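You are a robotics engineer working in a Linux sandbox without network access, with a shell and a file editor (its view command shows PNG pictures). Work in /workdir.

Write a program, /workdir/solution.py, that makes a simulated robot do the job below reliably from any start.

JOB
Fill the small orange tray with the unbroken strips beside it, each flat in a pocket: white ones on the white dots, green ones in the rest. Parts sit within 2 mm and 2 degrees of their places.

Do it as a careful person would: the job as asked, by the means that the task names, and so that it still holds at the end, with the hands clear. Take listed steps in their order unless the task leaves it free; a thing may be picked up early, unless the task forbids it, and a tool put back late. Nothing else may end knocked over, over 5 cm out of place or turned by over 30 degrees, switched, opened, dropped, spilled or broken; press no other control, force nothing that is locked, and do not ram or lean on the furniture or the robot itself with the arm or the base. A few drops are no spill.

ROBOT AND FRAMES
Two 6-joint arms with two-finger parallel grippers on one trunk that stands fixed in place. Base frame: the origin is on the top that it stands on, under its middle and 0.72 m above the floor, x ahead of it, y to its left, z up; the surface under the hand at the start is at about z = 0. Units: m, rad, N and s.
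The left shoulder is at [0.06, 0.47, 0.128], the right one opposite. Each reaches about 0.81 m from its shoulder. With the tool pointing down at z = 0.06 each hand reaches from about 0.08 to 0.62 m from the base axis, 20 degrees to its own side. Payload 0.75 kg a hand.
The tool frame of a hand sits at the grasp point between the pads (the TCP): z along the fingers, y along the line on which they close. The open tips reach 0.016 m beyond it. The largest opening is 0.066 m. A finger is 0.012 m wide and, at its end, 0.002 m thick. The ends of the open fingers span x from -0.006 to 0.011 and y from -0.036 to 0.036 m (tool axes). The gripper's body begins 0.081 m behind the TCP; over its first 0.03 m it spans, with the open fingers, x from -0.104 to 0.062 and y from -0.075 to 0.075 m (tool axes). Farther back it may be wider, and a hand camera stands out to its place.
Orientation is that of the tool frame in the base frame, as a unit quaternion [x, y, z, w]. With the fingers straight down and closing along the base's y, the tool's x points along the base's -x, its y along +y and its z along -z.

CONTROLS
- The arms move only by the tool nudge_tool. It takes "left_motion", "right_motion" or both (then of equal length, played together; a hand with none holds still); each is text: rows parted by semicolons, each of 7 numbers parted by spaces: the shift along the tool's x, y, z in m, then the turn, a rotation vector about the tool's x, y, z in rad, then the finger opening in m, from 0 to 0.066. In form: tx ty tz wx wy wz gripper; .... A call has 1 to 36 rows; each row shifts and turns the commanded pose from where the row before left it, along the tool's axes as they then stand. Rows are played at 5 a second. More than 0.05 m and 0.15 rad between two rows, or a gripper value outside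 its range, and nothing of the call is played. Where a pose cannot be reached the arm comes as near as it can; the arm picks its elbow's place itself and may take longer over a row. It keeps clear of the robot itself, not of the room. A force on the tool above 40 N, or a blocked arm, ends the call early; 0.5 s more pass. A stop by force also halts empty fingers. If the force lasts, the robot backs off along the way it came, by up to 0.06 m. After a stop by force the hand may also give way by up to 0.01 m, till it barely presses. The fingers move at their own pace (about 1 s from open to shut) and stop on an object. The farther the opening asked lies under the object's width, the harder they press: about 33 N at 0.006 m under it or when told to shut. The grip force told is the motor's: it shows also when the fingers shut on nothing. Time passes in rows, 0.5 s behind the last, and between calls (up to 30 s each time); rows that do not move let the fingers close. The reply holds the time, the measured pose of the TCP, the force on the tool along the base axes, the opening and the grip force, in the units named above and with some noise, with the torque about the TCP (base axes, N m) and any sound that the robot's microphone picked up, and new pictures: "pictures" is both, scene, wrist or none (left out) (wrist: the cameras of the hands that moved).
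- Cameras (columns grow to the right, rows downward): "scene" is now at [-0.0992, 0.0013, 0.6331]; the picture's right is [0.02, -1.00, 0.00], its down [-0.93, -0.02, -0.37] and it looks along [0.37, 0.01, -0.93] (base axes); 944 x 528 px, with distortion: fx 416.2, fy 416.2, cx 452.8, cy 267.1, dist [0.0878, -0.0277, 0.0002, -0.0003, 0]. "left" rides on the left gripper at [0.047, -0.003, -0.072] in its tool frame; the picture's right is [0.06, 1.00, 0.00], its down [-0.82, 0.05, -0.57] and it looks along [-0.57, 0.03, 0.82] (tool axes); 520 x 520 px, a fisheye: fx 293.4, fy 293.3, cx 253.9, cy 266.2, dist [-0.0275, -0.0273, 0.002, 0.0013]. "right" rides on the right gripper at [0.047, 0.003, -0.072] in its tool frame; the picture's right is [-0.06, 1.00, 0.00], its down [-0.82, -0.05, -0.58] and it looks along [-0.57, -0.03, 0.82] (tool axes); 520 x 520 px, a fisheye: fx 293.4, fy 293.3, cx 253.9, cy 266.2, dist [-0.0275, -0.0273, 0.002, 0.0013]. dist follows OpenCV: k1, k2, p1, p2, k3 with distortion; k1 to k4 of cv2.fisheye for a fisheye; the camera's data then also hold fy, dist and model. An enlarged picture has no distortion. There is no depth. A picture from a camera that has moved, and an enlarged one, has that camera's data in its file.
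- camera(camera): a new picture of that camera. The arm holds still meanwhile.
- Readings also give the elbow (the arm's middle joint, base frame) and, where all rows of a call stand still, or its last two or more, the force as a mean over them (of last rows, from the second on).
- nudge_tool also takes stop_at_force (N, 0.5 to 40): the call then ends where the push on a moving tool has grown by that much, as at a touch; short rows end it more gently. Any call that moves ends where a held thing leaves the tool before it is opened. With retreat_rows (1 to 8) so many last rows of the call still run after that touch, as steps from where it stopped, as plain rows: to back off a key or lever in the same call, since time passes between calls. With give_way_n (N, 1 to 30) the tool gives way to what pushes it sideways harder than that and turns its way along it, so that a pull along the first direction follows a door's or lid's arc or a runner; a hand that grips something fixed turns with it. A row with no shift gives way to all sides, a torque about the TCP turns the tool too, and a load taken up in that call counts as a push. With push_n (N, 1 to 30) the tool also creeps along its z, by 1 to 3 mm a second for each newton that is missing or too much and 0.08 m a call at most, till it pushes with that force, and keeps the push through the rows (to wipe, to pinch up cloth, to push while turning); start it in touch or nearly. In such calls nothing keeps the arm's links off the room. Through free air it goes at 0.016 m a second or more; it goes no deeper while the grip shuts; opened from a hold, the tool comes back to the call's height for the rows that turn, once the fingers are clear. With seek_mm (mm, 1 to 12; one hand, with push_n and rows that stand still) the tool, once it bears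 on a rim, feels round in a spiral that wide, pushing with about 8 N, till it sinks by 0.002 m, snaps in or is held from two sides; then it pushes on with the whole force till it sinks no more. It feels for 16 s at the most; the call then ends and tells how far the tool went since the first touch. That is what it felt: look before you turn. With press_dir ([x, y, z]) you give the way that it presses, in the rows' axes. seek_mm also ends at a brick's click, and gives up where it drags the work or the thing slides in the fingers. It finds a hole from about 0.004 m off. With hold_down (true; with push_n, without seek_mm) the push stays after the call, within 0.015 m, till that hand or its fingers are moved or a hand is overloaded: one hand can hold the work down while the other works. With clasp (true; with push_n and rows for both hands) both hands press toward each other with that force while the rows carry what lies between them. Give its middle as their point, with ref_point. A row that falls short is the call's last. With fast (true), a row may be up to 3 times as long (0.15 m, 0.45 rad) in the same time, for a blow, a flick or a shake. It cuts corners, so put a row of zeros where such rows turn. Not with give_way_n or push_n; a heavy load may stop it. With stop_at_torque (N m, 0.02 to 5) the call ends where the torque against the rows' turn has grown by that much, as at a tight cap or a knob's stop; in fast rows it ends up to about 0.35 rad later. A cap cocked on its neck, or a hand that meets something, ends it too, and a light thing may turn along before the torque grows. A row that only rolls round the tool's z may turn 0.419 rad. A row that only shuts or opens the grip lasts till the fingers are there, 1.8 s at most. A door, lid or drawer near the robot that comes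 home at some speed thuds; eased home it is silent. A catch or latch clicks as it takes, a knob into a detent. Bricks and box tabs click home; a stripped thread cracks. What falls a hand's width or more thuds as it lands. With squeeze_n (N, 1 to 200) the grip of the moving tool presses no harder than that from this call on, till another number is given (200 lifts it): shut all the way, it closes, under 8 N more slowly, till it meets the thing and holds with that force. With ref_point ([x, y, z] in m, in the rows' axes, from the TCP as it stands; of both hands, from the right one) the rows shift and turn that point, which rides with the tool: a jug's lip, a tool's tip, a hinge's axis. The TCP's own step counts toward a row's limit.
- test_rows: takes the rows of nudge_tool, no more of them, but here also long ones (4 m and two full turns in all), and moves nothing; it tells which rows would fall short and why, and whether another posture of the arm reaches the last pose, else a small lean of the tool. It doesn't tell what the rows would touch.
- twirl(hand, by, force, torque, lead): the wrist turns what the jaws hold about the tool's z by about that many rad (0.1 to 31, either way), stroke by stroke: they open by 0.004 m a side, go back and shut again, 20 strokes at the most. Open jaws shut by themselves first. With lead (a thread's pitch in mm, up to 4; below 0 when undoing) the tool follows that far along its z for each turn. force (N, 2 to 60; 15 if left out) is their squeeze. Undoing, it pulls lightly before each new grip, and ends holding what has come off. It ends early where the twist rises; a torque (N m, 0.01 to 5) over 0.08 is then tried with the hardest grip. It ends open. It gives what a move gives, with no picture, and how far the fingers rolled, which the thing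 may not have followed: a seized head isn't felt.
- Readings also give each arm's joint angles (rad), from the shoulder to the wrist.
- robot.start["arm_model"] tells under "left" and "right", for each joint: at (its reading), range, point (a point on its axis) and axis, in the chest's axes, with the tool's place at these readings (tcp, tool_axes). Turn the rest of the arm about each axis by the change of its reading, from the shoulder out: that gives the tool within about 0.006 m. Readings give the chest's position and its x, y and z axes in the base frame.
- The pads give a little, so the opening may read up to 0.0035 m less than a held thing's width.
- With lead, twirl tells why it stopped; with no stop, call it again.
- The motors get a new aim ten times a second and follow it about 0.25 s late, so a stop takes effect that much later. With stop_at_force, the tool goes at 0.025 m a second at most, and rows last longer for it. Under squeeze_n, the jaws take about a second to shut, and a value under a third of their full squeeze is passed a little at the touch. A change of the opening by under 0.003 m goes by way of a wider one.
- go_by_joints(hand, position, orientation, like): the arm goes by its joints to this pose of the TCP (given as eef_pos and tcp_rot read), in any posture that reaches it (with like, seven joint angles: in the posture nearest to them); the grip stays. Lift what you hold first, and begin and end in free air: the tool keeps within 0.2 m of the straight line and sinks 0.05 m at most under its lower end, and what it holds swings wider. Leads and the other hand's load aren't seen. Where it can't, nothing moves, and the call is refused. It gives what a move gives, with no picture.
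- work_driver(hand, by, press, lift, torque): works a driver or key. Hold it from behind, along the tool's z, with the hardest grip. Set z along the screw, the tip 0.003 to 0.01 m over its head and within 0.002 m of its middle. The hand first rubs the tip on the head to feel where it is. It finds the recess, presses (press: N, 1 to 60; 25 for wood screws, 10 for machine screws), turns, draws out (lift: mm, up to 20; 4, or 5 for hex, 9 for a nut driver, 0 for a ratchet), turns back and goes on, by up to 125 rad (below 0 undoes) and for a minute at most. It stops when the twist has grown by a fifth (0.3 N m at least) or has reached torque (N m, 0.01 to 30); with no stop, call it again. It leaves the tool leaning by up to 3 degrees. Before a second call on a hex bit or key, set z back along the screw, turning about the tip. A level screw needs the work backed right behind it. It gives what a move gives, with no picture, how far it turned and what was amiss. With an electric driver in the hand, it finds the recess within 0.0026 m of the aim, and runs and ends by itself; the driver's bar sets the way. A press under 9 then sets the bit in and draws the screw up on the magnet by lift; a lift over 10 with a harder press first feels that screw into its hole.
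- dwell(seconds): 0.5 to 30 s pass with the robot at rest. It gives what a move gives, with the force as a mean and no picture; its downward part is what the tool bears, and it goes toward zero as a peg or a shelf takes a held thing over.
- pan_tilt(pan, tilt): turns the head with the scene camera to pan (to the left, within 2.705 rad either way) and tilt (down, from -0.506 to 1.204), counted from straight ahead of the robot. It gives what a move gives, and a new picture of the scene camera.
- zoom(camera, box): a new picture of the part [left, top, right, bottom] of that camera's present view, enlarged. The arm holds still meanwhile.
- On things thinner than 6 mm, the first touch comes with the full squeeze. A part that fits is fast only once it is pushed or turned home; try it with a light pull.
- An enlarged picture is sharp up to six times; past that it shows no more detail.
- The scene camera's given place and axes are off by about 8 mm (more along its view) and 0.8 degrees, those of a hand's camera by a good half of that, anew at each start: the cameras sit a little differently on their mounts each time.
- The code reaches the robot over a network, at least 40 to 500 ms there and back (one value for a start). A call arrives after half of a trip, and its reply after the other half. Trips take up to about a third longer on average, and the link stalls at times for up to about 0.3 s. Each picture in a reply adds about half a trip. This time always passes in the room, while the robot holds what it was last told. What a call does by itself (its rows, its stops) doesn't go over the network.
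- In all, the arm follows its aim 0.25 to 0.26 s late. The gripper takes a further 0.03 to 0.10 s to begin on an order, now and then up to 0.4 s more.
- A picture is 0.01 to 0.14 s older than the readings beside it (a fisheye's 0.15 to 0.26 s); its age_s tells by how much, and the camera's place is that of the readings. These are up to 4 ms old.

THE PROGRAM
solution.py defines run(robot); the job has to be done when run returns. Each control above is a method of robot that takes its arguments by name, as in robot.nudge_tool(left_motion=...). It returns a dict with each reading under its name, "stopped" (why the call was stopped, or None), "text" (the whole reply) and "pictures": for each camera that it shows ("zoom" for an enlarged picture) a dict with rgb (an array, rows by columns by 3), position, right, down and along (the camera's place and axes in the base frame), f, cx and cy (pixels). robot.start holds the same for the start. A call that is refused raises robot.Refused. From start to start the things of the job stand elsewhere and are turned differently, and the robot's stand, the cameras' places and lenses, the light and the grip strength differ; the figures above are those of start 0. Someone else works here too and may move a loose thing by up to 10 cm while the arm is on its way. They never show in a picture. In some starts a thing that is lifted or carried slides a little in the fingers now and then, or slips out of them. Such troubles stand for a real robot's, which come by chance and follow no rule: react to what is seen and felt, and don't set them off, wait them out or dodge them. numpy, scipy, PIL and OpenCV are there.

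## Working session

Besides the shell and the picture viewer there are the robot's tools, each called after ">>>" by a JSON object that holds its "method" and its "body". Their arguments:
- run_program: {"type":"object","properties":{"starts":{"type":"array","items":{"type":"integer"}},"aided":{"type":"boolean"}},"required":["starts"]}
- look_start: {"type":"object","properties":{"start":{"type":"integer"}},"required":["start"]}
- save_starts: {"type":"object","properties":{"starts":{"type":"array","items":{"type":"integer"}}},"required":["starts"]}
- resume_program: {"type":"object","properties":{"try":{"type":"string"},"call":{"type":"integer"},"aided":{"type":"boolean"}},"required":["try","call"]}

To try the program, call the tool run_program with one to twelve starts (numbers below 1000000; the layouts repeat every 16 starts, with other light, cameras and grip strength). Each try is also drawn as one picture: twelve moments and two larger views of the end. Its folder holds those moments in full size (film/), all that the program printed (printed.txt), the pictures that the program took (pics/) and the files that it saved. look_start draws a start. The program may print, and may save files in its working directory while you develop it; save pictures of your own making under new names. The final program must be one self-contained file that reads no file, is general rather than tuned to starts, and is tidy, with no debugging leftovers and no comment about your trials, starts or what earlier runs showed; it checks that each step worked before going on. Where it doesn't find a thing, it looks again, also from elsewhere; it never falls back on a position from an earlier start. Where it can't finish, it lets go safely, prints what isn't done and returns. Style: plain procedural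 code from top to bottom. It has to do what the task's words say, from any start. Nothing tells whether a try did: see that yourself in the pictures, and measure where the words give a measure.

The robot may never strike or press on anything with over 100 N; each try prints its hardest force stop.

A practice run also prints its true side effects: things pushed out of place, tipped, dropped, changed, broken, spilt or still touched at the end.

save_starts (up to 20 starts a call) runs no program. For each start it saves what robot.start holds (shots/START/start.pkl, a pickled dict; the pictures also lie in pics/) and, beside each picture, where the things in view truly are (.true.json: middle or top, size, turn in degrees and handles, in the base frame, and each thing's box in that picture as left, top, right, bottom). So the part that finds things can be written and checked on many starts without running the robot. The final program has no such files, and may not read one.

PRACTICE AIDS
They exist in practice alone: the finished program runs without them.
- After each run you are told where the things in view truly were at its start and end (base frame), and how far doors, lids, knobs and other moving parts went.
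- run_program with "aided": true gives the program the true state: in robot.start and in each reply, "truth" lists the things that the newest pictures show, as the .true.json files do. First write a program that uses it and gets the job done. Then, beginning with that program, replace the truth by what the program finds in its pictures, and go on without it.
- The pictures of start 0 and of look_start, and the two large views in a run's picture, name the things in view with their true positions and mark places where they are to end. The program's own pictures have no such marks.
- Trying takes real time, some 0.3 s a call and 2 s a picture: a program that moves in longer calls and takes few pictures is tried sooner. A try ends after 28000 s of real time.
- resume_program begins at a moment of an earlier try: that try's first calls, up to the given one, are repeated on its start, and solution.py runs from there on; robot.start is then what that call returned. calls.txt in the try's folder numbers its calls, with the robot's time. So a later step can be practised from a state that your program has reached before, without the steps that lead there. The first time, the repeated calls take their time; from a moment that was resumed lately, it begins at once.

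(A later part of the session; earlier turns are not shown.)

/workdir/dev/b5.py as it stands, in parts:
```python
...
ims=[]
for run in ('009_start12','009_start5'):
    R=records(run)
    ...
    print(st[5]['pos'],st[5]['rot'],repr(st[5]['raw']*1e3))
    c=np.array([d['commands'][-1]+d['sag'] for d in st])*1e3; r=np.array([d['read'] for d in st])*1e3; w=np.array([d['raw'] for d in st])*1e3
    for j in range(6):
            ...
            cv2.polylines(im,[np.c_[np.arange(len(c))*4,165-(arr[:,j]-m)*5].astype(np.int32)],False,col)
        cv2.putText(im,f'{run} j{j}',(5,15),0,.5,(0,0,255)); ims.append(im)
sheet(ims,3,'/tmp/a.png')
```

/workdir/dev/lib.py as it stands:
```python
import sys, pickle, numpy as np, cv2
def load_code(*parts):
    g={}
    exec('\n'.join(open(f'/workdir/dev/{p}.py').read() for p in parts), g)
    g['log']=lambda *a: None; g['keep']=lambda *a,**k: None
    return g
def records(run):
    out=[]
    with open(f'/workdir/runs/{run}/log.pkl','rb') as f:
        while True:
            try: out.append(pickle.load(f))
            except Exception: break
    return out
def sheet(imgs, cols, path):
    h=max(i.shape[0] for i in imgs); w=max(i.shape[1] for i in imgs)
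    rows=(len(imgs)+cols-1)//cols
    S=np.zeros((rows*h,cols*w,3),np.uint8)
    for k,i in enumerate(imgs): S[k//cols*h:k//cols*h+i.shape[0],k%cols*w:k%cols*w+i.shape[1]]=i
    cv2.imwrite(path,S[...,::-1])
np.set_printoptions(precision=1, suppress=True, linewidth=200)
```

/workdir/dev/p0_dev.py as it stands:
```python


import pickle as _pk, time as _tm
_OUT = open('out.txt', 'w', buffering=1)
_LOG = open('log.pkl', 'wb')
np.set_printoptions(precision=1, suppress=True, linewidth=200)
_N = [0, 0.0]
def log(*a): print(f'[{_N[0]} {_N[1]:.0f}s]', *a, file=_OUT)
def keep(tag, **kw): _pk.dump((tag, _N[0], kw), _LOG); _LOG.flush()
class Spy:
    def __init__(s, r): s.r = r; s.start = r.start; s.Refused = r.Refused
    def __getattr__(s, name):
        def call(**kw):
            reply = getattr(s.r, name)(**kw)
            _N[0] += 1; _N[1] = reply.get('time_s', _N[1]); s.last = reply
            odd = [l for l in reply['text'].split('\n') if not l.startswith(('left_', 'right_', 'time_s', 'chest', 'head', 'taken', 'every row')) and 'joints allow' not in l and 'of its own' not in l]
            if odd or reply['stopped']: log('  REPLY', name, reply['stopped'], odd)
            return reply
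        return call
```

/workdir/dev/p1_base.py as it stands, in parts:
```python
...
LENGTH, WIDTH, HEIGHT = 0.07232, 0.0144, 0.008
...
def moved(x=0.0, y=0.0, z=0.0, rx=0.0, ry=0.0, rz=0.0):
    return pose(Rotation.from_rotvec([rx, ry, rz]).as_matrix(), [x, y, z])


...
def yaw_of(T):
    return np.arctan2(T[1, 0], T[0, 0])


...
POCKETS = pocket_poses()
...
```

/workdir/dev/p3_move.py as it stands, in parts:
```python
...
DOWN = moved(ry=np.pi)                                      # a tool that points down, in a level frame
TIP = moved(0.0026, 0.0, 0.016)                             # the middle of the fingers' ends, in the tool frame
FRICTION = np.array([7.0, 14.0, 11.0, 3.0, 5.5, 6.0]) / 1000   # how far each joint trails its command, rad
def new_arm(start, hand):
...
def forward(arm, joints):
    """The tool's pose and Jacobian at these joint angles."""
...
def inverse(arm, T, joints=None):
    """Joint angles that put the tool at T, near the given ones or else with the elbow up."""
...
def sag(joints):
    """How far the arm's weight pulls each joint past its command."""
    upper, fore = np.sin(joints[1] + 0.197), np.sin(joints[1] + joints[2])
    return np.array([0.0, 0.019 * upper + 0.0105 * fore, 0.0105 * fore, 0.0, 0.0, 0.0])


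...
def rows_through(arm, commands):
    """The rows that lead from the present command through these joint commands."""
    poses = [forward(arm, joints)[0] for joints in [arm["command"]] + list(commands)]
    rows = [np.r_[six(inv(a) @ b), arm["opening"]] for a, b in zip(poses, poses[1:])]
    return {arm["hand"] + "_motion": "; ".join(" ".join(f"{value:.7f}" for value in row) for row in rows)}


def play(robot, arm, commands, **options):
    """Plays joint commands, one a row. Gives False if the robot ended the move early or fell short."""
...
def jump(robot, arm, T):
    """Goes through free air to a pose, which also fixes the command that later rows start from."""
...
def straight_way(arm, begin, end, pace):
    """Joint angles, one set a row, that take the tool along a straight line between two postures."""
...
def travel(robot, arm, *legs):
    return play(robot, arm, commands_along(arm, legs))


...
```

View /tmp/a.png

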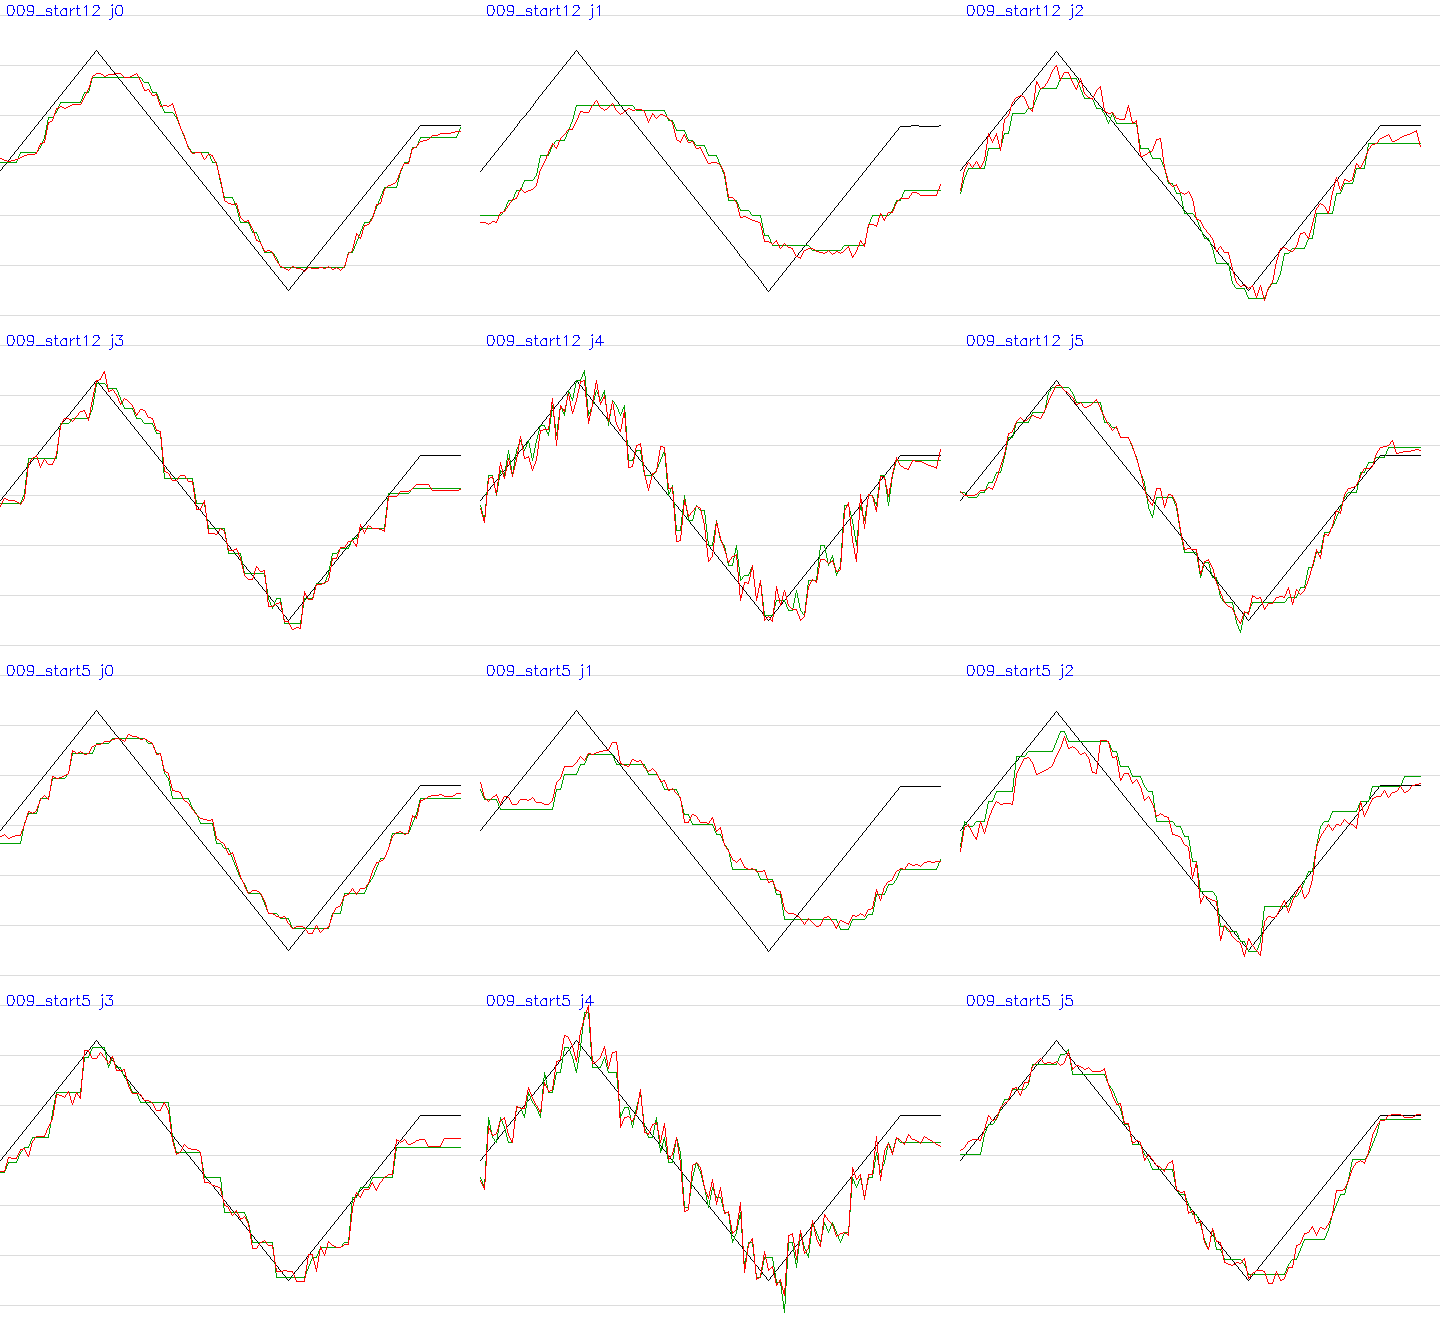

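```bash
cd /workdir/dev && cat > b6.py <<'EOF'
from lib import *
ims=[]
for run in ('009_start12','009_start5'):
    R=records(run)
    st=[d for t,n,d in R if t in('ramp',)]
    c=np.array([d['commands'][-1]+d['sag'] for d in st])*1e3; w=np.array([d['raw'] for d in st])*1e3; n=np.array([len(d['commands'])-1 for d in st])
    for j in range(6):
        im=np.full((330,480,3),255,np.uint8)
        for v in range(-30,31,5): cv2.line(im,(0,165-8*v),(480,165-8*v),(220,220,220) if v else (0,0,0)); cv2.line(im,(240+7*v,0),(240+7*v,330),(220,220,220) if v else (0,0,0))
        for k in range(1,len(c)):
            cv2.circle(im,(int(240+7*(c[k,j]-w[k-1,j])),int(165-8*(c[k,j]-w[k,j]))),2,{1:(255,0,0),3:(0,160,0),8:(0,0,255)}[n[k]],-1)
        cv2.putText(im,f'{run} j{j}',(5,15),0,.5,(0,0,255)); ims.append(im)
    s=[d for t,n,d in R if t in('stair','hold')]
    for d in s[30:50]+s[-12:]: print((d['commands'][-1]+d['sag']-d['raw'])*1e3,np.array(d['pos'])*1e3,d['rot'],d['force'],d['t'])
    print()
sheet(ims,3,'/tmp/a.png')
EOF
python b6.py | head -33
```

```text
[-0.8  5.   1.5 -2.5 -2.1 -1.6] [183.7   8.9  75. ] [0.38, 0.924, 0.027, -0.033] [-0.9, 2.5, -1.5] 25.7
[-1.8  4.   2.5 -1.5 -5.1 -2.6] [184.    8.5  76.1] [0.38, 0.924, 0.026, -0.033] [0.0, 0.1, -0.9] 26.4
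[-2.8  3.   1.5 -2.5  0.9 -3.6] [184.4   7.3  76. ] [0.38, 0.924, 0.024, -0.031] [0.0, 0.7, 0.1] 27.2
[-3.8  2.   0.5 -3.5 -5.1 -4.6] [184.2   8.   75.8] [0.38, 0.924, 0.026, -0.032] [-1.3, 2.9, 0.1] 28.0
[-4.8  1.   1.5 -2.5 -5.1 -5.6] [184.5   7.6  75.8] [0.38, 0.924, 0.025, -0.03] [-0.7, 0.2, -0.3] 28.8
[-5.8  0.   0.5 -3.5 -4.1 -6.6] [185.    7.6  76. ] [0.38, 0.924, 0.024, -0.03] [-1.2, 1.2, -1.1] 29.6
[-5.8 -1.   0.5 -3.5 -7.1 -3.6] [186.1   7.4  77.1] [0.38, 0.924, 0.024, -0.03] [-1.3, 1.3, -0.8] 30.3
[-6.8 -2.   1.5 -4.5  2.9 -4.6] [186.9   5.2  76.8] [0.381, 0.924, 0.02, -0.026] [1.1, -4.3, 0.2] 31.1
[-5.8 -3.  -1.5 -5.5  1.9 -4.6] [187.4   5.4  76.9] [0.381, 0.924, 0.02, -0.026] [-0.3, -1.3, -0.6] 31.9
[-6.8 -3.  -0.5 -4.5 -1.1 -5.6] [187.7   6.   77.2] [0.381, 0.924, 0.022, -0.026] [-1.3, 0.4, -1.6] 32.6
[-5.8 -4.  -1.5 -5.5 -2.1 -4.6] [188.8   6.3  77.3] [0.381, 0.924, 0.022, -0.026] [-0.3, 2.0, -1.7] 33.4
[-4.8 -5.  -2.5  2.5  1.9 -5.6] [190.6   5.6  77.4] [0.382, 0.924, 0.022, -0.021] [0.4, -2.0, -1.9] 34.2
[-5.8 -6.  -3.5  1.5  0.9 -6.6] [190.7   5.6  77.6] [0.382, 0.924, 0.021, -0.02] [-0.6, 0.2, 0.2] 35.0
[-6.8 -7.  -4.5  0.5 -0.1 -5.6] [190.8   5.4  77.8] [0.383, 0.923, 0.022, -0.02] [0.1, -1.9, -0.8] 35.8
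[-6.8 -8.  -5.5 -0.5 -2.1 -4.6] [191.9   5.9  78.1] [0.383, 0.923, 0.022, -0.02] [0.1, 0.8, -2.6] 36.5
[-5.8 -9.  -1.5 -1.5 -5.1 -2.6] [193.    5.2  79.8] [0.383, 0.923, 0.021, -0.02] [-0.6, -0.7, -1.8] 37.5
[ -4.8 -10.   -2.5  -2.5  -8.1  -1.6] [193.9   5.5  79.8] [0.384, 0.923, 0.021, -0.02] [-1.0, 0.5, -1.8] 38.3
[-3.8 -9.  -3.5 -3.5 -0.1  2.4] [195.6   4.4  79.9] [0.384, 0.923, 0.018, -0.017] [0.4, -2.0, -1.3] 39.1
[ -3.8 -10.   -2.5  -4.5  -3.1   3.4] [196.1   4.7  80.1] [0.384, 0.923, 0.018, -0.017] [-0.4, -0.3, -1.2] 39.8
[-4.8 -9.  -3.5 -0.5  4.9 -1.6] [197.5   3.3  81.1] [0.383, 0.923, 0.015, -0.011] [1.3, -2.8, -0.8] 40.6
[ 3.2 13.8  2.6  5.5 -0.1 -0.6] [195.3   5.4  87.5] [0.38, 0.925, 0.015, -0.014] [-0.7, 1.9, 0.2] 83.5
[ 2.2 14.8  3.6  6.5  0.9  0.4] [194.8   5.2  86.9] [0.38, 0.925, 0.015, -0.014] [0.8, 1.5, 0.0] 84.2
[ 2.2 12.8  3.6  6.5  0.9  0.4] [194.7   5.2  86.7] [0.38, 0.925, 0.015, -0.014] [-0.6, 1.5, 0.6] 85.0
[ 2.2 12.8  3.6  6.5  0.9 -1.6] [194.6   5.2  86.6] [0.38, 0.925, 0.015, -0.014] [0.5, 1.7, 0.2] 85.8
[ 2.2 12.9  3.6  6.5  0.9 -1.6] [194.5   5.2  86.5] [0.38, 0.925, 0.016, -0.014] [0.9, 0.8, 1.5] 86.6
[ 2.2 12.9  3.6  6.5  0.9 -1.6] [194.5   5.2  86.4] [0.381, 0.924, 0.016, -0.014] [-0.1, 0.0, 0.8] 87.3
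[ 2.2 12.8  3.6  6.5  0.9 -1.6] [194.3   5.3  86.5] [0.381, 0.924, 0.016, -0.014] [0.2, 2.2, 1.5] 88.1
[ 2.2 12.8  3.6  6.5  0.9 -1.6] [194.2   5.3  86.4] [0.381, 0.924, 0.016, -0.014] [-0.3, 0.7, 0.4] 88.9
[ 2.2 12.8  3.6  6.5  0.9 -1.6] [194.2   5.3  86.3] [0.381, 0.924, 0.016, -0.014] [-0.6, 1.3, 0.8] 89.7
[ 2.2 12.8  3.6  6.5  0.9 -1.6] [194.1   5.3  86.2] [0.381, 0.924, 0.016, -0.014] [-0.1, 1.4, 0.6] 90.5
[ 2.2 12.8  3.6  6.5  0.9 -1.6] [194.    5.3  86.1] [0.381, 0.924, 0.016, -0.014] [0.8, 0.8, 0.0] 91.2
[ 0.2 12.9  3.6  6.5  0.9 -1.6] [194.    5.3  86. ] [0.381, 0.924, 0.017, -0.015] [0.1, 1.3, 0.7] 92.0
```

View /tmp/a.png

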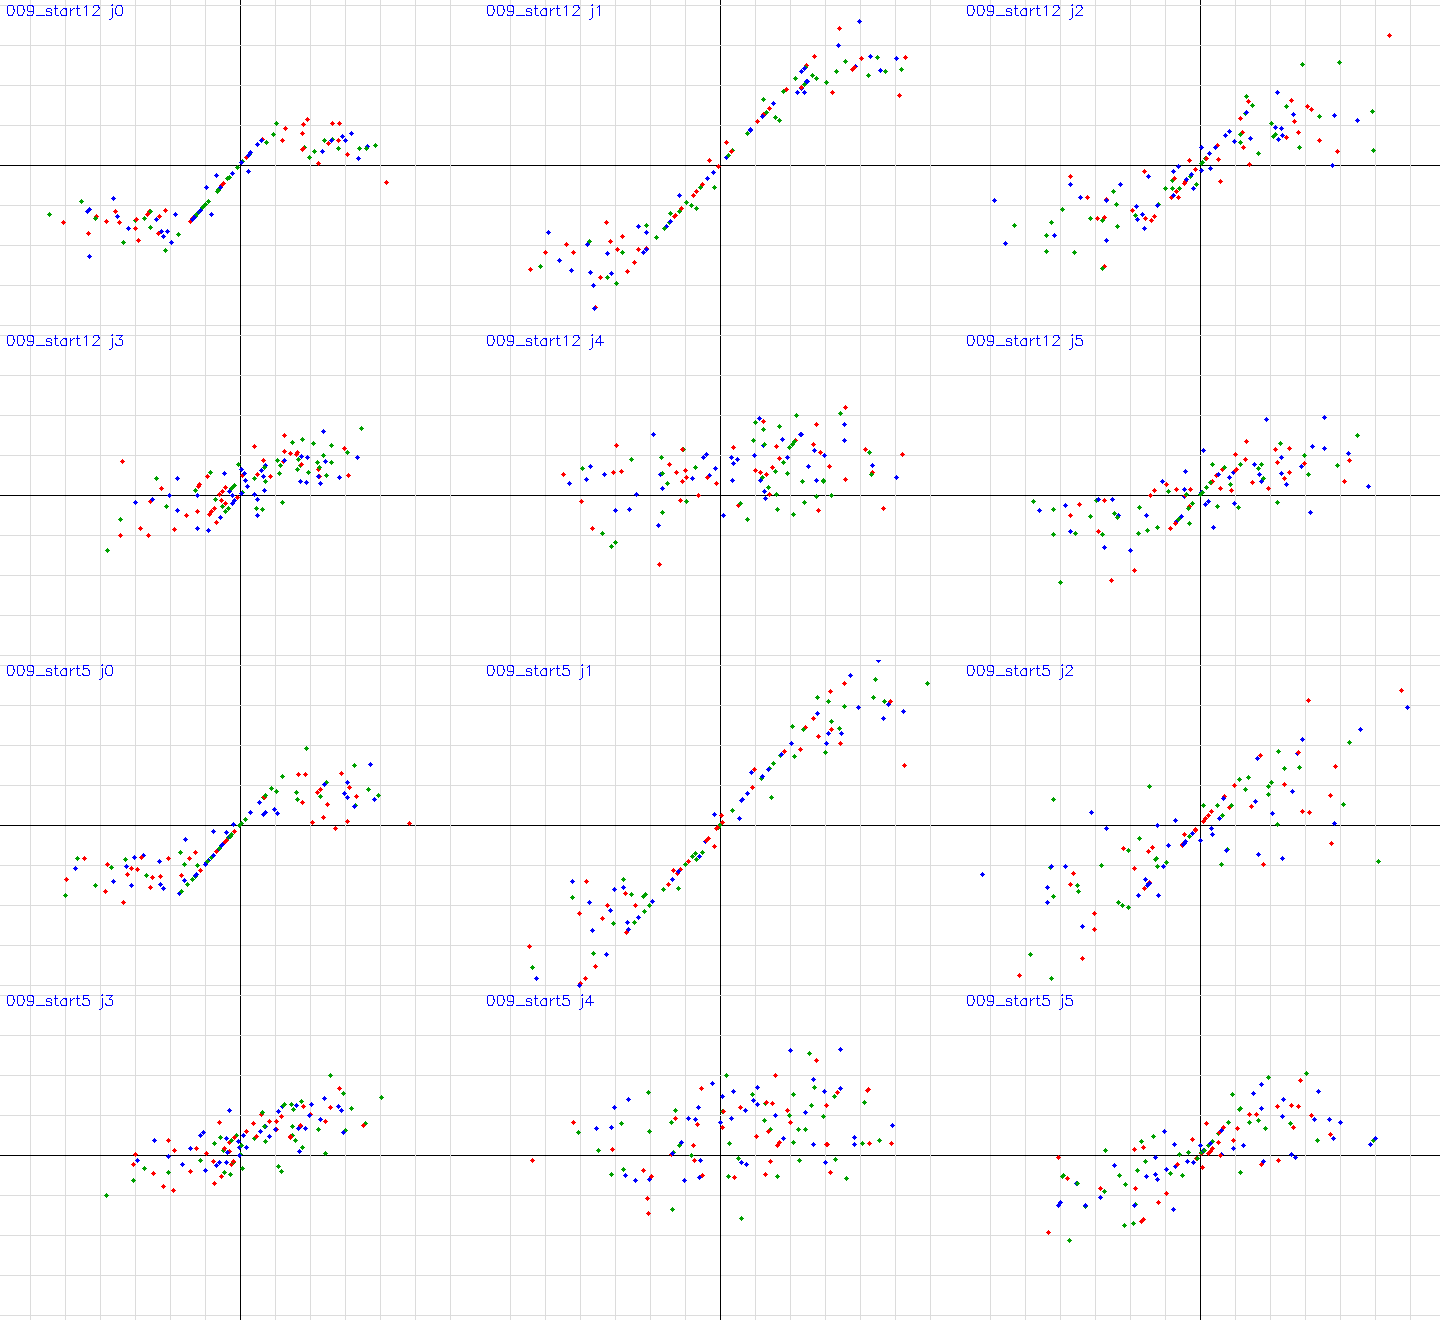

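```bash
cd /workdir/dev && cat > b7.py <<'EOF'
from lib import *
globals().update(load_code('p1_base','p2_see','p3_move'))
np.set_printoptions(precision=2)
for run,s in (('009_start12',12),('009_start5',5)):
    st=pickle.load(open(f'../shots/{s}/start.pkl','rb'))
    arm=new_arm(st,'left'); q0=inverse(arm,moved(0.2,0,0.1,rz=-0.785)@DOWN); T,J=forward(arm,q0)
    R=[d for t,n,d in records(run) if t=='ramp']
    e=np.array([d['commands'][-1]+d['sag']-d['raw'] for d in R]); F=np.array([d['force'] for d in R])
    A=inv(J.T)[:3]
    X=np.concatenate([np.hstack([A*x,np.eye(3)]) for x in e]); k,*_=np.linalg.lstsq(X,F.ravel(),rcond=None)
    print(k,np.std(X@k-F.ravel()),F.std(0),'mean resid',e.mean(0)*1e3)
print(q0); print(J[:3])
for k in ([80,80,80,40,10,10],[80,80,80,10,10,10]): print(J[:3]@np.diag(1/np.array(k))@J[:3].T*1e3)
EOF
python b7.py
python - <<'EOF'
import sys; sys.path.insert(0,'/workdir/dev')
from lib import *
globals().update(load_code('p1_base','p2_see','p3_move'))
np.set_printoptions(precision=2)
for run in('006_start0','006_start3'):
    s,l=pickle.load(open(f'/workdir/runs/{run}/log.pkl','rb')); arm=new_arm(s,'left')
    E=[];Tq=[]
    for t,qc,r in l:
        if 'time_s' not in r: continue
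        q=np.delete(r['left_joint angles'],2); T,J=forward(arm,q)
        E.append(qc+sag(q)-q); Tq.append(J.T@np.r_[r['left_wrist_force'],r['left_torque']])
    E=np.array(E);Tq=np.array(Tq)
    print([ (round(np.polyfit(E[:,j],Tq[:,j],1)[0],1),round(np.corrcoef(E[:,j],Tq[:,j])[0,1],2)) for j in range(6)])
EOF
```

```text
[  -23.56   -54.49   -54.9  -9828.78    68.25    -3.02     0.21    -0.22    -0.82] 0.9263847496962324 [1.08 2.89 1.03] mean resid [-2.51  0.05 -0.51  1.52  2.9   0.26]
[  -19.23   -46.73   -39.36 11396.19    87.41     1.79     0.26    -0.34    -0.99] 1.2328819958395079 [1.   3.11 1.07] mean resid [-1.5   0.46 -1.5   1.95  2.96  0.27]
[1.28 0.5  1.27 0.   1.36 0.5 ]
[[-0.47 -0.01 -0.07 -0.19 -0.06 -0.  ]
 [-0.14  0.03  0.25 -0.06  0.19 -0.  ]
 [-0.   -0.49 -0.29  0.    0.   -0.  ]]
[[ 4.04 -0.24  0.32]
 [-0.24  4.78 -1.08]
 [ 0.32 -1.08  4.08]]
[[ 6.67  0.54  0.32]
 [ 0.54  5.02 -1.08]
 [ 0.32 -1.08  4.08]]
[(np.float64(-8.4), np.float64(-0.19)), (np.float64(-0.0), np.float64(-0.0)), (np.float64(-95.0), np.float64(-0.73)), (np.float64(2.6), np.float64(0.05)), (np.float64(46.7), np.float64(0.27)), (np.float64(-4.9), np.float64(-0.56))]
[(np.float64(-18.1), np.float64(-0.33)), (np.float64(6.5), np.float64(0.17)), (np.float64(-139.3), np.float64(-0.85)), (np.float64(6.9), np.float64(0.13)), (np.float64(144.1), np.float64(0.56)), (np.float64(-3.4), np.float64(-0.44))]
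```

```bash
cd /workdir && cat > dev/x3.py <<'EOF'

def run(robot):
    robot = Spy(robot)
    rng = np.random.default_rng(1)
    arms = [new_arm(robot.start, hand) for hand in ("left", "right")]
    for arm in arms:
        arm["park"] = moved(0.30, arm["side"] * 0.46, 0.2) @ DOWN
        jump(robot, arm, arm["park"])
    tray = moved(0.165, 0.005, rz=0.0175)
    grip = moved(0.027, 0, -0.004) @ DOWN @ inv(TIP)
    for arm in arms:
        for name, idx, flip, free in (("A", (0, 4), 1, 1), ("B", (5, 9), 0, -1), ("B'", (5, 9), 1, -1), ("C", (10, 14), 0, 1)):
            for i in idx:
                P = tray @ POCKETS[i] @ moved(rz=flip * np.pi)
                res = []
                for dx in (0, -0.03):
                    T = moved(dx) @ P @ moved(0.036, -free * 0.007, -0.004, free * 0.15, 0.13) @ moved(-0.036, free * 0.007, HEIGHT) @ grip
                    st = moved(0.24, arm["side"] * 0.2, 0.08, rz=yaw_of(P)) @ DOWN
                    way = straight_way(arm, arm["command"], inverse(arm, st), 0.05)[::-6][::-1]
                    way += [inverse(arm, moved(z=0.03) @ T), inverse(arm, T)]
                    r = robot.test_rows(**rows_through(arm, way))
                    res.append("every row" in r["text"])
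                log(arm["hand"], name, i, res, np.round(way[-1], 2).tolist())
    arm = arms[0]
    T0 = moved(0.33, 0.07, 0.06, rz=-0.785) @ DOWN
    jump(robot, arm, moved(z=0.06) @ T0)
    arm["opening"] = 0.004
    travel(robot, arm, (T0, 0.02))
    q0 = arm["command"].copy()
    def go(tag, commands):
        play(robot, arm, commands)
        r = robot.last
        keep(tag, command=commands[-1], read=arm["read"], raw=np.delete(r["left_joint angles"], 2), pos=r["left_eef_pos"], rot=r["left_tcp_rot"], t=r["time_s"], sag=sag(arm["read"]), force=r["left_wrist_force"], torque=r["left_torque"])
        log(tag, (commands[-1] + sag(arm["read"]) - np.delete(r["left_joint angles"], 2)) * 1e3, forward(arm, commands[-1] + sag(arm["read"]))[0][:3, 3] * 1e3, np.array(r["left_eef_pos"]) * 1e3, r["left_wrist_force"], r["left_torque"])
    for k in range(8):
        q = q0 + rng.uniform(-1, 1, 6) * (FRICTION + 0.008)
        go("step", [q]); go("hold", [q]); go("hold", [q] * 4)
    def line(tag, T):
        q = inverse(arm, T); q = q - sag(q)
        go(tag, list(np.linspace(arm["command"], q, 5)[1:]) + [q] * 3)
    for z in np.arange(0.04, -0.02, -0.004):
        line("press", moved(z=z - 0.06) @ T0)
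        if robot.last["left_wrist_force"][2] > 9: break
    T1 = moved(z=z - 0.06) @ T0
    for d in [(2, 0), (4, 0), (6, 0), (0, 0), (-2, 0), (-4, 0), (-6, 0), (0, 0), (0, 2), (0, 4), (0, 6), (0, 0), (0, -2), (0, -4), (0, -6), (0, 0)]:
        line("side", moved(d[0] / 1e3, d[1] / 1e3) @ T1)
    travel(robot, arm, (T0, 0.01))
EOF
cat dev/p1_base.py dev/p0_dev.py dev/p2_see.py dev/p3_move.py dev/x3.py > solution.py
```

```text
(no output)
```

>>> {"method": "run_program", "body": {"starts": [8], "aided": true}}

```text
start 8: the program ran to its end; ended at 92 s after 87 calls; force stops 0; side effects: none; picture: runs/010_start8/film.png
truly, at the start (base frame, m): marble strip middle [0.122, 0.177, 0.004], turned -89.0 degrees; marble strip middle [0.227, 0.166, 0.004], turned -85.0 degrees; marble strip middle [0.263, -0.132, 0.004], turned 14.0 degrees; marble strip middle [0.247, -0.183, 0.004], turned -7.0 degrees; marble strip middle [0.135, -0.294, 0.004], turned -7.0 degrees; marble strip middle [0.238, -0.234, 0.004], turned -4.0 degrees; marble strip middle [0.007, -0.119, 0.004], turned -33.0 degrees; marble strip middle [0.165, 0.198, 0.004], turned -85.0 degrees; marble strip middle [-0.023, 0.3, 0.004], turned -90.0 degrees; marble strip middle [0.086, 0.278, 0.004], turned -80.0 degrees; marble strip middle [0.127, 0.269, 0.004], turned -90.0 degrees; marble strip middle [0.111, -0.194, 0.004], turned 5.0 degrees; marble strip middle [0.093, -0.247, 0.004], turned 10.0 degrees; marble strip middle [0.023, -0.184, 0.004], turned -16.0 degrees; marble strip middle [0.082, 0.188, 0.004], turned -104.0 degrees; laid stone strip middle [0.435, 0.232, 0.008], turned 48.0 degrees
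truly, at the end (base frame, m): marble strip middle [0.122, 0.177, 0.004], turned -89.0 degrees; marble strip middle [0.227, 0.166, 0.004], turned -85.0 degrees; marble strip middle [0.263, -0.132, 0.004], turned 14.0 degrees; marble strip middle [0.247, -0.183, 0.004], turned -7.0 degrees; marble strip middle [0.135, -0.294, 0.004], turned -7.0 degrees; marble strip middle [0.238, -0.234, 0.004], turned -4.0 degrees; marble strip middle [0.007, -0.119, 0.004], turned -33.0 degrees; marble strip middle [0.165, 0.198, 0.004], turned -85.0 degrees; marble strip middle [-0.023, 0.3, 0.004], turned -90.0 degrees; marble strip middle [0.086, 0.278, 0.004], turned -80.0 degrees; marble strip middle [0.127, 0.269, 0.004], turned -90.0 degrees; marble strip middle [0.111, -0.194, 0.004], turned 5.0 degrees; marble strip middle [0.093, -0.247, 0.004], turned 10.0 degrees; marble strip middle [0.023, -0.184, 0.004], turned -16.0 degrees; marble strip middle [0.082, 0.188, 0.004], turned -104.0 degrees; small pattern tray middle [0.165, 0.005, 0.004], turned -89.0 degrees
```

```bash
cd /workdir && cut -c1-260 runs/010_start8/out.txt
```

```text
[4 4s] left A 0 [True, True] [1.29, 0.23, 2.01, 0.1, 0.72, -2.68]
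[6 4s] left A 4 [True, True] [1.56, 0.19, 2.06, 0.02, 0.69, -2.36]
[8 4s] left B 5 [True, True] [1.22, 0.4, 1.73, 0.07, 0.82, 1.98]
[10 4s] left B 9 [True, True] [1.44, 0.34, 1.83, 0.01, 0.77, 2.24]
[12 4s] left B' 5 [True, True] [1.36, 0.77, 1.07, -0.03, 1.5, -0.98]
[14 4s]   REPLY test_rows None ["left hand would fall short: row 5, 6 (row 5: the arm would meet the robot's body; short by 0.015 m and 0.017 rad; no clear posture reaches the last pose from here)"]
[14 4s] left B' 9 [True, False] [1.54, 0.73, 1.15, 0.01, 1.46, -0.81]
[16 4s] left C 10 [True, True] [1.34, 1.16, 0.32, -0.06, 1.85, 0.56]
[18 4s] left C 14 [True, True] [1.5, 1.0, 0.63, -0.02, 1.71, 0.73]
[20 4s] right A 0 [True, True] [1.41, 1.25, 0.14, -0.02, 1.95, -0.98]
[22 4s] right A 4 [True, True] [1.57, 1.06, 0.5, 0.01, 1.77, -0.81]
[24 4s] right B 5 [True, True] [1.3, 0.86, 0.9, -0.07, 1.57, 0.51]
[26 4s] right B 9 [True, True] [1.47, 0.77, 1.06, -0.04, 1.5, 0.68]
[28 4s] right B' 5 [True, True] [1.3, 0.4, 1.73, 0.09, 0.83, -2.7]
[30 4s]   REPLY test_rows None ["right hand would fall short: row 7, 8 (row 7: the arm would meet the robot's body; short by 0.012 m and 0.017 rad; no clear posture reaches the last pose from here)"]
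[30 4s] right B' 9 [True, False] [1.53, 0.36, 1.8, 0.04, 0.79, -2.44]
[32 4s] right C 10 [True, True] [1.2, 0.29, 1.91, 0.09, 0.75, 1.91]
[34 4s] right C 14 [True, True] [1.45, 0.22, 2.02, 0.02, 0.7, 2.2]
[37 13s] step [ 3.1 15.  -7.3  8.5  0.6  4.1] [329.   66.9  49.2] [330.7  69.3  54.9] [-1.4, 2.4, 0.6] [0.08, 0.01, -0.09]
[38 14s] hold [ 3.1 15.  -5.3  3.5  1.6  4.1] [329.   66.9  49.2] [330.3  68.5  54.9] [-1.8, 2.4, 0.7] [0.05, 0.02, 0.0]
[39 15s] hold [ 2.1 15.  -5.3  3.5  1.6  4.1] [329.   66.9  49.2] [330.3  68.4  54.8] [-1.0, 1.8, 0.1] [0.13, 0.01, -0.04]
[40 16s] step [ 9.6 -8.8  8.1 -2.8  1.5  5.3] [325.5  70.9  56.5] [329.6  70.9  54.6] [4.3, -4.6, -0.6] [0.0, -0.01, -0.01]
[41 17s] hold [ 5.6 -8.8  7.1  0.2  1.5  5.3] [325.5  70.9  56.5] [328.7  70.7  54.5] [2.6, -4.1, -0.5] [0.03, 0.06, -0.04]
[42 18s] hold [ 5.6 -6.8  7.1  0.2  1.5  5.3] [325.5  70.9  56.5] [328.5  70.8  54.6] [2.9, -4.6, -0.8] [0.06, 0.02, -0.03]
[43 19s] step [-7.4  9.9  0.7  4.6 -6.2  1.6] [332.7  69.8  51. ] [330.3  69.3  55.2] [-3.7, 5.1, 0.0] [0.09, 0.03, -0.1]
[44 20s] hold [-5.4  7.9  0.7  4.6 -6.2  1.6] [332.7  69.8  51. ] [330.8  69.2  55.2] [-3.0, 4.0, -0.1] [0.08, 0.02, -0.02]
[45 21s] hold [-5.4  7.9  2.7  4.6 -6.2  1.6] [332.7  69.8  51. ] [331.2  69.1  55.4] [-2.8, 3.0, -0.5] [0.06, 0.03, -0.05]
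[46 22s] step [ -6.2 -13.3  12.7   2.8   1.3   5.7] [331.8  75.6  57.4] [331.8  72.   54.3] [3.9, -4.9, -1.4] [-0.1, -0.01, -0.06]
[47 23s] hold [ -6.2 -13.3  12.7   2.8  -0.7   5.7] [331.8  75.6  57.4] [331.6  72.3  54.3] [2.6, -5.5, -1.0] [-0.04, -0.04, -0.02]
[48 24s] hold [ -6.2 -13.3  12.7   2.8  -0.7   5.7] [331.8  75.6  57.4] [331.7  72.5  54.5] [2.4, -3.8, -0.4] [-0.08, -0.02, -0.05]
[49 25s] step [ 4.6  7.   2.8  2.7 -0.5  3.4] [324.2  67.3  49.8] [327.2  67.4  54.5] [-1.8, 1.7, 0.3] [0.0, -0.02, -0.08]
[50 26s] hold [ 4.6  7.   4.8  0.7 -2.5  3.4] [324.2  67.3  49.8] [326.8  67.6  54.5] [-1.7, 2.7, 0.2] [-0.04, -0.05, -0.04]
[51 28s] hold [ 4.6  7.   4.8  0.7 -2.5  3.4] [324.2  67.3  49.8] [326.8  67.4  54.5] [-1.7, 3.5, -0.2] [-0.06, -0.02, -0.03]
[52 28s] step [ -4.8 -14.8   7.9   1.7  -2.3   1.9] [327.1  71.   61.9] [325.1  68.8  56.9] [0.9, -2.8, -1.9] [-0.05, -0.03, 0.02]
[53 29s] hold [ -4.8 -12.8   7.9   1.7  -2.3   1.9] [327.1  71.   61.9] [325.2  68.8  57.4] [1.5, -2.9, -1.2] [-0.02, 0.01, -0.01]
[54 31s] hold [ -4.8 -12.8   7.9   1.7  -2.3   1.9] [327.1  71.   61.9] [325.5  68.9  57.7] [3.0, -2.2, -1.2] [0.02, 0.02, 0.0]
[55 32s] step [-5.1  5.3  1.7 -4.  -1.5  0.1] [335.4  76.1  54.9] [333.3  73.9  57.8] [-2.1, 2.0, -0.9] [-0.04, 0.01, -0.02]
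[56 32s] hold [-5.1  5.3  1.7 -4.  -4.5  0.1] [335.4  76.1  54.9] [332.9  74.4  58.1] [-2.3, 4.2, -0.9] [-0.06, -0.02, 0.05]
[57 34s] hold [-4.1  5.3  3.7 -4.  -4.5  0.1] [335.4  76.1  54.9] [333.1  74.3  58.3] [-2.7, 2.8, -1.0] [-0.08, -0.02, 0.02]
[58 35s] step [ 0.5 -6.5 11.1  1.8 -1.  -2.7] [325.8  72.9  56.6] [327.5  71.7  56.4] [2.7, -3.8, -0.9] [0.02, -0.03, 0.01]
[59 36s] hold [ 0.5 -6.5  9.1  0.8 -1.  -2.7] [325.8  72.9  56.6] [327.   71.5  56.4] [1.6, -3.6, -0.4] [0.02, -0.06, 0.0]
[60 37s] hold [ 0.5 -6.5  9.1 -1.2 -1.  -2.7] [325.8  72.9  56.6] [327.1  71.7  56.1] [2.2, -3.0, -1.0] [0.02, -0.07, -0.02]
[61 39s] press [-3.9 13.  10.2  0.1 -3.9 -2.7] [330.  70.  40.] [330.4  66.3  49.5] [0.8, 0.2, 1.7] [0.06, 0.0, 0.04]
[62 41s] press [-3.9 11.4 12.2  0.1 -7.4  1.3] [330.  70.  36.] [330.1  66.6  44.8] [-0.6, 0.3, 0.5] [0.03, 0.02, 0.01]
[63 43s] press [-3.9 12.9  8.1  0.1 -3.8  1.3] [330.  70.  32.] [330.4  66.9  40.8] [0.0, -1.8, 1.2] [0.05, 0.0, 0.03]
[64 45s] press [-1.9 11.5  9.8  0.1 -5.1  1.2] [330.  70.  28.] [330.4  66.5  36.2] [-0.2, -0.1, 1.2] [0.06, 0.03, 0.01]
[65 47s] press [-1.9 14.2  8.3  0.1 -3.3  1.2] [330.  70.  24.] [330.7  66.3  33.7] [0.6, -1.0, 1.7] [0.09, 0.01, 0.05]
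[66 49s] press [-1.9 13.1 11.6 -1.9 -4.5  1.2] [330.  70.  20.] [331.1  66.   29.2] [0.5, -1.5, 1.3] [0.09, -0.03, 0.0]
[67 51s] press [-1.9 12.1 11.7 -1.9 -5.6  1.2] [330.  70.  16.] [331.3  66.2  25.1] [-0.1, -1.0, 1.3] [0.03, 0.03, 0.07]
[68 53s] press [-1.9 15.2  6.7 -1.9 -1.6  1.2] [330.  70.  12.] [331.   66.2  21. ] [0.7, -1.9, 0.3] [0.04, 0.04, 0.02]
[69 55s] press [-1.9 12.4  9.4 -1.9 -4.6  1.2] [330.  70.   8.] [331.   66.6  16.4] [1.1, -0.9, 1.3] [0.07, 0.03, 0.02]
[70 57s] press [ -1.9  16.7  13.   -1.9 -11.5   1.2] [330.  70.   4.] [331.1  66.3  15.5] [0.9, 0.3, 9.4] [0.18, 0.04, 0.06]
[71 59s] side [-5.3 20.1  6.8 -1.9 -8.7  0.8] [332.  70.   4.] [331.1  66.3  15.5] [-3.2, 4.4, 6.7] [0.06, -0.02, 0.05]
[72 61s] side [-6.8 21.5  1.5 -2.9 -7.9  1.4] [334.   70.    4.1] [331.1  66.3  15.5] [-5.9, 5.8, 9.5] [0.1, 0.0, 0.04]
[73 63s] side [-10.2  23.9   1.2  -4.9 -12.    1. ] [336.   70.    4.1] [331.2  66.3  15.5] [-5.7, 7.1, 7.1] [0.08, 0.02, 0.08]
[74 65s] side [  0.1  14.8  16.   -4.9 -14.5  11.2] [330.  70.   4.] [331.1  66.3  15.5] [0.0, -0.3, 9.1] [0.2, 0.18, -0.04]
[75 67s] side [  3.5  11.4  20.2  -4.9 -16.2  11.7] [328.  70.   4.] [331.1  66.2  15.5] [0.7, 0.2, 8.9] [0.16, 0.14, -0.07]
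[76 69s] side [  7.   12.1  21.2  -2.9 -12.   11.1] [326.  70.   4.] [331.1  66.3  15.5] [1.2, -1.8, 8.7] [0.18, 0.08, -0.07]
[77 72s] side [ 8.5 11.8 20.3 -1.9 -7.7 11.6] [324.  70.   4.] [331.   66.3  15.6] [3.6, -2.2, 8.5] [0.12, 0.09, -0.05]
[78 74s] side [-1.9 21.7  2.  -1.9  0.5  1.2] [330.   70.    4.1] [331.1  66.4  15.6] [-0.9, 1.7, 5.9] [-0.01, -0.02, 0.03]
[79 76s] side [-4.2 16.7 11.1 -1.9 -3.6  0.9] [330.  72.   4.] [331.1  66.4  15.6] [0.9, -2.5, 6.1] [0.09, 0.02, 0.07]
[80 78s] side [-4.6 13.8 18.1 -1.9 -5.6 -0.4] [330.  74.   4.] [331.1  66.4  15.6] [1.5, -4.6, 7.1] [0.08, 0.05, 0.06]
[81 80s] side [-6.9 13.9 19.1 -2.9  2.4  1.2] [330.  76.   4.] [331.1  66.6  15.7] [2.3, -6.4, 6.5] [0.04, 0.03, 0.03]
[82 82s] side [ 0.1 23.6 -0.  -2.9  4.5  8.2] [330.   70.    4.1] [331.1  66.5  15.6] [-0.9, 2.4, 5.5] [-0.05, -0.02, -0.05]
[83 84s] side [ 2.4 21.7  1.8 -2.9 -5.4  3.5] [330.   68.    4.1] [331.2  66.3  15.5] [-4.1, 6.6, 7.7] [0.02, 0.06, -0.02]
[84 86s] side [  2.7  23.7  -0.4  -1.9 -10.2   3.8] [330.   66.    4.1] [331.2  66.2  15.5] [-5.2, 7.7, 8.8] [0.08, 0.05, -0.05]
[85 88s] side [  5.   24.8  -2.8   0.1 -15.    3.1] [330.   64.    4.1] [331.1  66.   15.4] [-5.3, 9.1, 9.5] [0.08, 0.05, -0.02]
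[86 90s] side [ -1.9  13.8  20.    0.1 -20.5  -3.8] [330.  70.   4.] [331.1  66.1  15.4] [-2.3, 2.4, 11.5] [0.29, 0.14, 0.04]
```

```bash
cd /workdir && python - <<'EOF'
import json,glob,numpy as np
rows=[]
for s in range(16):
    t=json.load(open(glob.glob(f'/workdir/shots/{s}/pics/*scene.true.json')[0]))
    t=t if isinstance(t,list) else t.get('things',t)
    if s==0: print(t[0])
    m=[x for x in t if x['name']=='marble strip']
    print(s,len(m),end='; ')
    for x in m:
        p=np.array(x['middle'][:2]); key=[k for k in x if k.startswith('turn')][0]
        if min(np.linalg.norm(p-c) for c in ([0,0],[0.06,0.47],[0.06,-0.47]))<0.2: rows.append((s,*p.tolist(),x[key]))
print(len(rows))
open('dev/x4.py','w').write('''
ROWS=%r
def run(robot):
    robot = Spy(robot)
    arms = [new_arm(robot.start, hand) for hand in ("left", "right")]
    for arm in arms:
        arm["park"] = moved(0.30, arm["side"] * 0.46, 0.2) @ DOWN
        jump(robot, arm, arm["park"])
    for s, x, y, a in ROWS:
        arm = arms[y < 0]
        out = []
        for flip in (0, np.pi):
            S = moved(x, y, HEIGHT, rz=np.radians(a) + flip)
            res = "none"
            for lean in (0, 0.15, -0.15, 0.3, -0.3, 0.45):
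                T = S @ moved(0.029, 0, -0.004, ry=lean) @ DOWN @ inv(TIP)
                st = moved(0.24, arm["side"] * 0.2, 0.08, rz=yaw_of(S)) @ DOWN
                q = inverse(arm, T)
                if abs(q[5]) > 2.9: res = "roll"; break
                way = straight_way(arm, arm["command"], inverse(arm, moved(z=0.03) @ T), 0.05)[::-6][::-1] + [q]
                r = robot.r.test_rows(**rows_through(arm, way))
                short = [v for k, v in r.items() if "fall short" in k]
                if not short: res = lean; break
                if lean == 0: log("      ", len(way), short[0][:200])
            out.append((round(np.degrees(yaw_of(S))), round(q[5], 2).item(), res))
        log(s, x, y, out)
'''%rows)
EOF
cat dev/p1_base.py dev/p0_dev.py dev/p2_see.py dev/p3_move.py dev/x4.py > solution.py
```

```text
{'name': 'marble strip', 'centre': [0.242, 0.216, 0.004], 'size': [0.072, 0.014, 0.008], 'yaw': -101.0, 'tilt': 0, 'foot_top_z': [0.0, 0.008], 'box': [309, 215, 354, 233]}
0 15; Traceback (most recent call last):
  File "<stdin>", line 10, in <module>
KeyError: 'middle'
cat: dev/x4.py: No such file or directory
```

>>> {"method": "run_program", "body": {"starts": [8], "aided": true}}

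```text
start 8: the program crashed; ended at 0 s after 0 calls; force stops 0; side effects: none; picture: runs/011_start8/film.png
truly, at the start (base frame, m): marble strip middle [0.122, 0.177, 0.004], turned -89.0 degrees; marble strip middle [0.227, 0.166, 0.004], turned -85.0 degrees; marble strip middle [0.263, -0.132, 0.004], turned 14.0 degrees; marble strip middle [0.247, -0.183, 0.004], turned -7.0 degrees; marble strip middle [0.135, -0.294, 0.004], turned -7.0 degrees; marble strip middle [0.238, -0.234, 0.004], turned -4.0 degrees; marble strip middle [0.007, -0.119, 0.004], turned -33.0 degrees; marble strip middle [0.165, 0.198, 0.004], turned -85.0 degrees; marble strip middle [-0.023, 0.3, 0.004], turned -90.0 degrees; marble strip middle [0.086, 0.278, 0.004], turned -80.0 degrees; marble strip middle [0.127, 0.269, 0.004], turned -90.0 degrees; marble strip middle [0.111, -0.194, 0.004], turned 5.0 degrees; marble strip middle [0.093, -0.247, 0.004], turned 10.0 degrees; marble strip middle [0.023, -0.184, 0.004], turned -16.0 degrees; marble strip middle [0.082, 0.188, 0.004], turned -104.0 degrees; laid stone strip middle [0.435, 0.232, 0.008], turned 48.0 degrees
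truly, at the end (base frame, m): marble strip middle [0.122, 0.177, 0.004], turned -89.0 degrees; marble strip middle [0.227, 0.166, 0.004], turned -85.0 degrees; marble strip middle [0.263, -0.132, 0.004], turned 14.0 degrees; marble strip middle [0.247, -0.183, 0.004], turned -7.0 degrees; marble strip middle [0.135, -0.294, 0.004], turned -7.0 degrees; marble strip middle [0.238, -0.234, 0.004], turned -4.0 degrees; marble strip middle [0.007, -0.119, 0.004], turned -33.0 degrees; marble strip middle [0.165, 0.198, 0.004], turned -85.0 degrees; marble strip middle [-0.023, 0.3, 0.004], turned -90.0 degrees; marble strip middle [0.086, 0.278, 0.004], turned -80.0 degrees; marble strip middle [0.127, 0.269, 0.004], turned -90.0 degrees; marble strip middle [0.111, -0.194, 0.004], turned 5.0 degrees; marble strip middle [0.093, -0.247, 0.004], turned 10.0 degrees; marble strip middle [0.023, -0.184, 0.004], turned -16.0 degrees; marble strip middle [0.082, 0.188, 0.004], turned -104.0 degrees; laid stone strip middle [0.435, 0.232, 0.008], turned 48.0 degrees
Traceback (most recent call last):
KeyError: 'run'
```

```bash
cd /workdir && grep -v "        " runs/011_start8/out.txt | grep -v ", 0), .*, 0)\]" | cut -d']' -f2- ; grep "        " runs/011_start8/out.txt | cut -c14-190 | head -12
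```

```text
(no output)
```

```bash
cd /workdir && python - <<'EOF'
import json,glob,numpy as np
rows=[]
for s in range(16):
    t=json.load(open(glob.glob(f'/workdir/shots/{s}/pics/*scene.true.json')[0]))
    t=t if isinstance(t,list) else t.get('things',t)
    m=[x for x in t if x['name']=='marble strip']
    print(s,len(m),end='; ')
    for x in m:
        p=np.array(x['centre'][:2])
        if min(np.linalg.norm(p-c) for c in ([0,0],[0.06,0.47],[0.06,-0.47]))<0.2: rows.append((s,*p.tolist(),x['yaw']))
print(len(rows))
open('dev/x4.py','w').write('''
ROWS=%r
def run(robot):
    robot = Spy(robot)
    arms = [new_arm(robot.start, hand) for hand in ("left", "right")]
    for arm in arms:
        arm["park"] = moved(0.30, arm["side"] * 0.46, 0.2) @ DOWN
        jump(robot, arm, arm["park"])
    for s, x, y, a in ROWS:
        arm = arms[y < 0]
        out = []
        for flip in (0, np.pi):
            S = moved(x, y, HEIGHT, rz=np.radians(a) + flip)
            res = "none"
            for lean in (0, 0.15, -0.15, 0.3, -0.3, 0.45):
                T = S @ moved(0.029, 0, -0.004, ry=lean) @ DOWN @ inv(TIP)
                q = inverse(arm, T)
                if abs(q[5]) > 2.9: res = "roll"; break
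                way = straight_way(arm, arm["command"], inverse(arm, moved(z=0.03) @ T), 0.05)[::-6][::-1] + [q]
                r = robot.r.test_rows(**rows_through(arm, way))
                short = [v for k, v in r.items() if "fall short" in k]
                if not short: res = lean; break
                if lean == 0: log("        ", len(way), short[0][:200])
            out.append((round(np.degrees(yaw_of(S))), round(q[5], 2).item(), res))
        log(s, x, y, out)
'''%rows)
EOF
cat dev/p1_base.py dev/p0_dev.py dev/p2_see.py dev/p3_move.py dev/x4.py > solution.py && python -c "import solution"
```

```text
0 15; 1 15; 2 15; 3 15; 4 15; 5 15; 6 15; 7 15; 8 15; 9 15; 10 15; 11 15; 12 15; 13 15; 14 15; 15 15; 72
```

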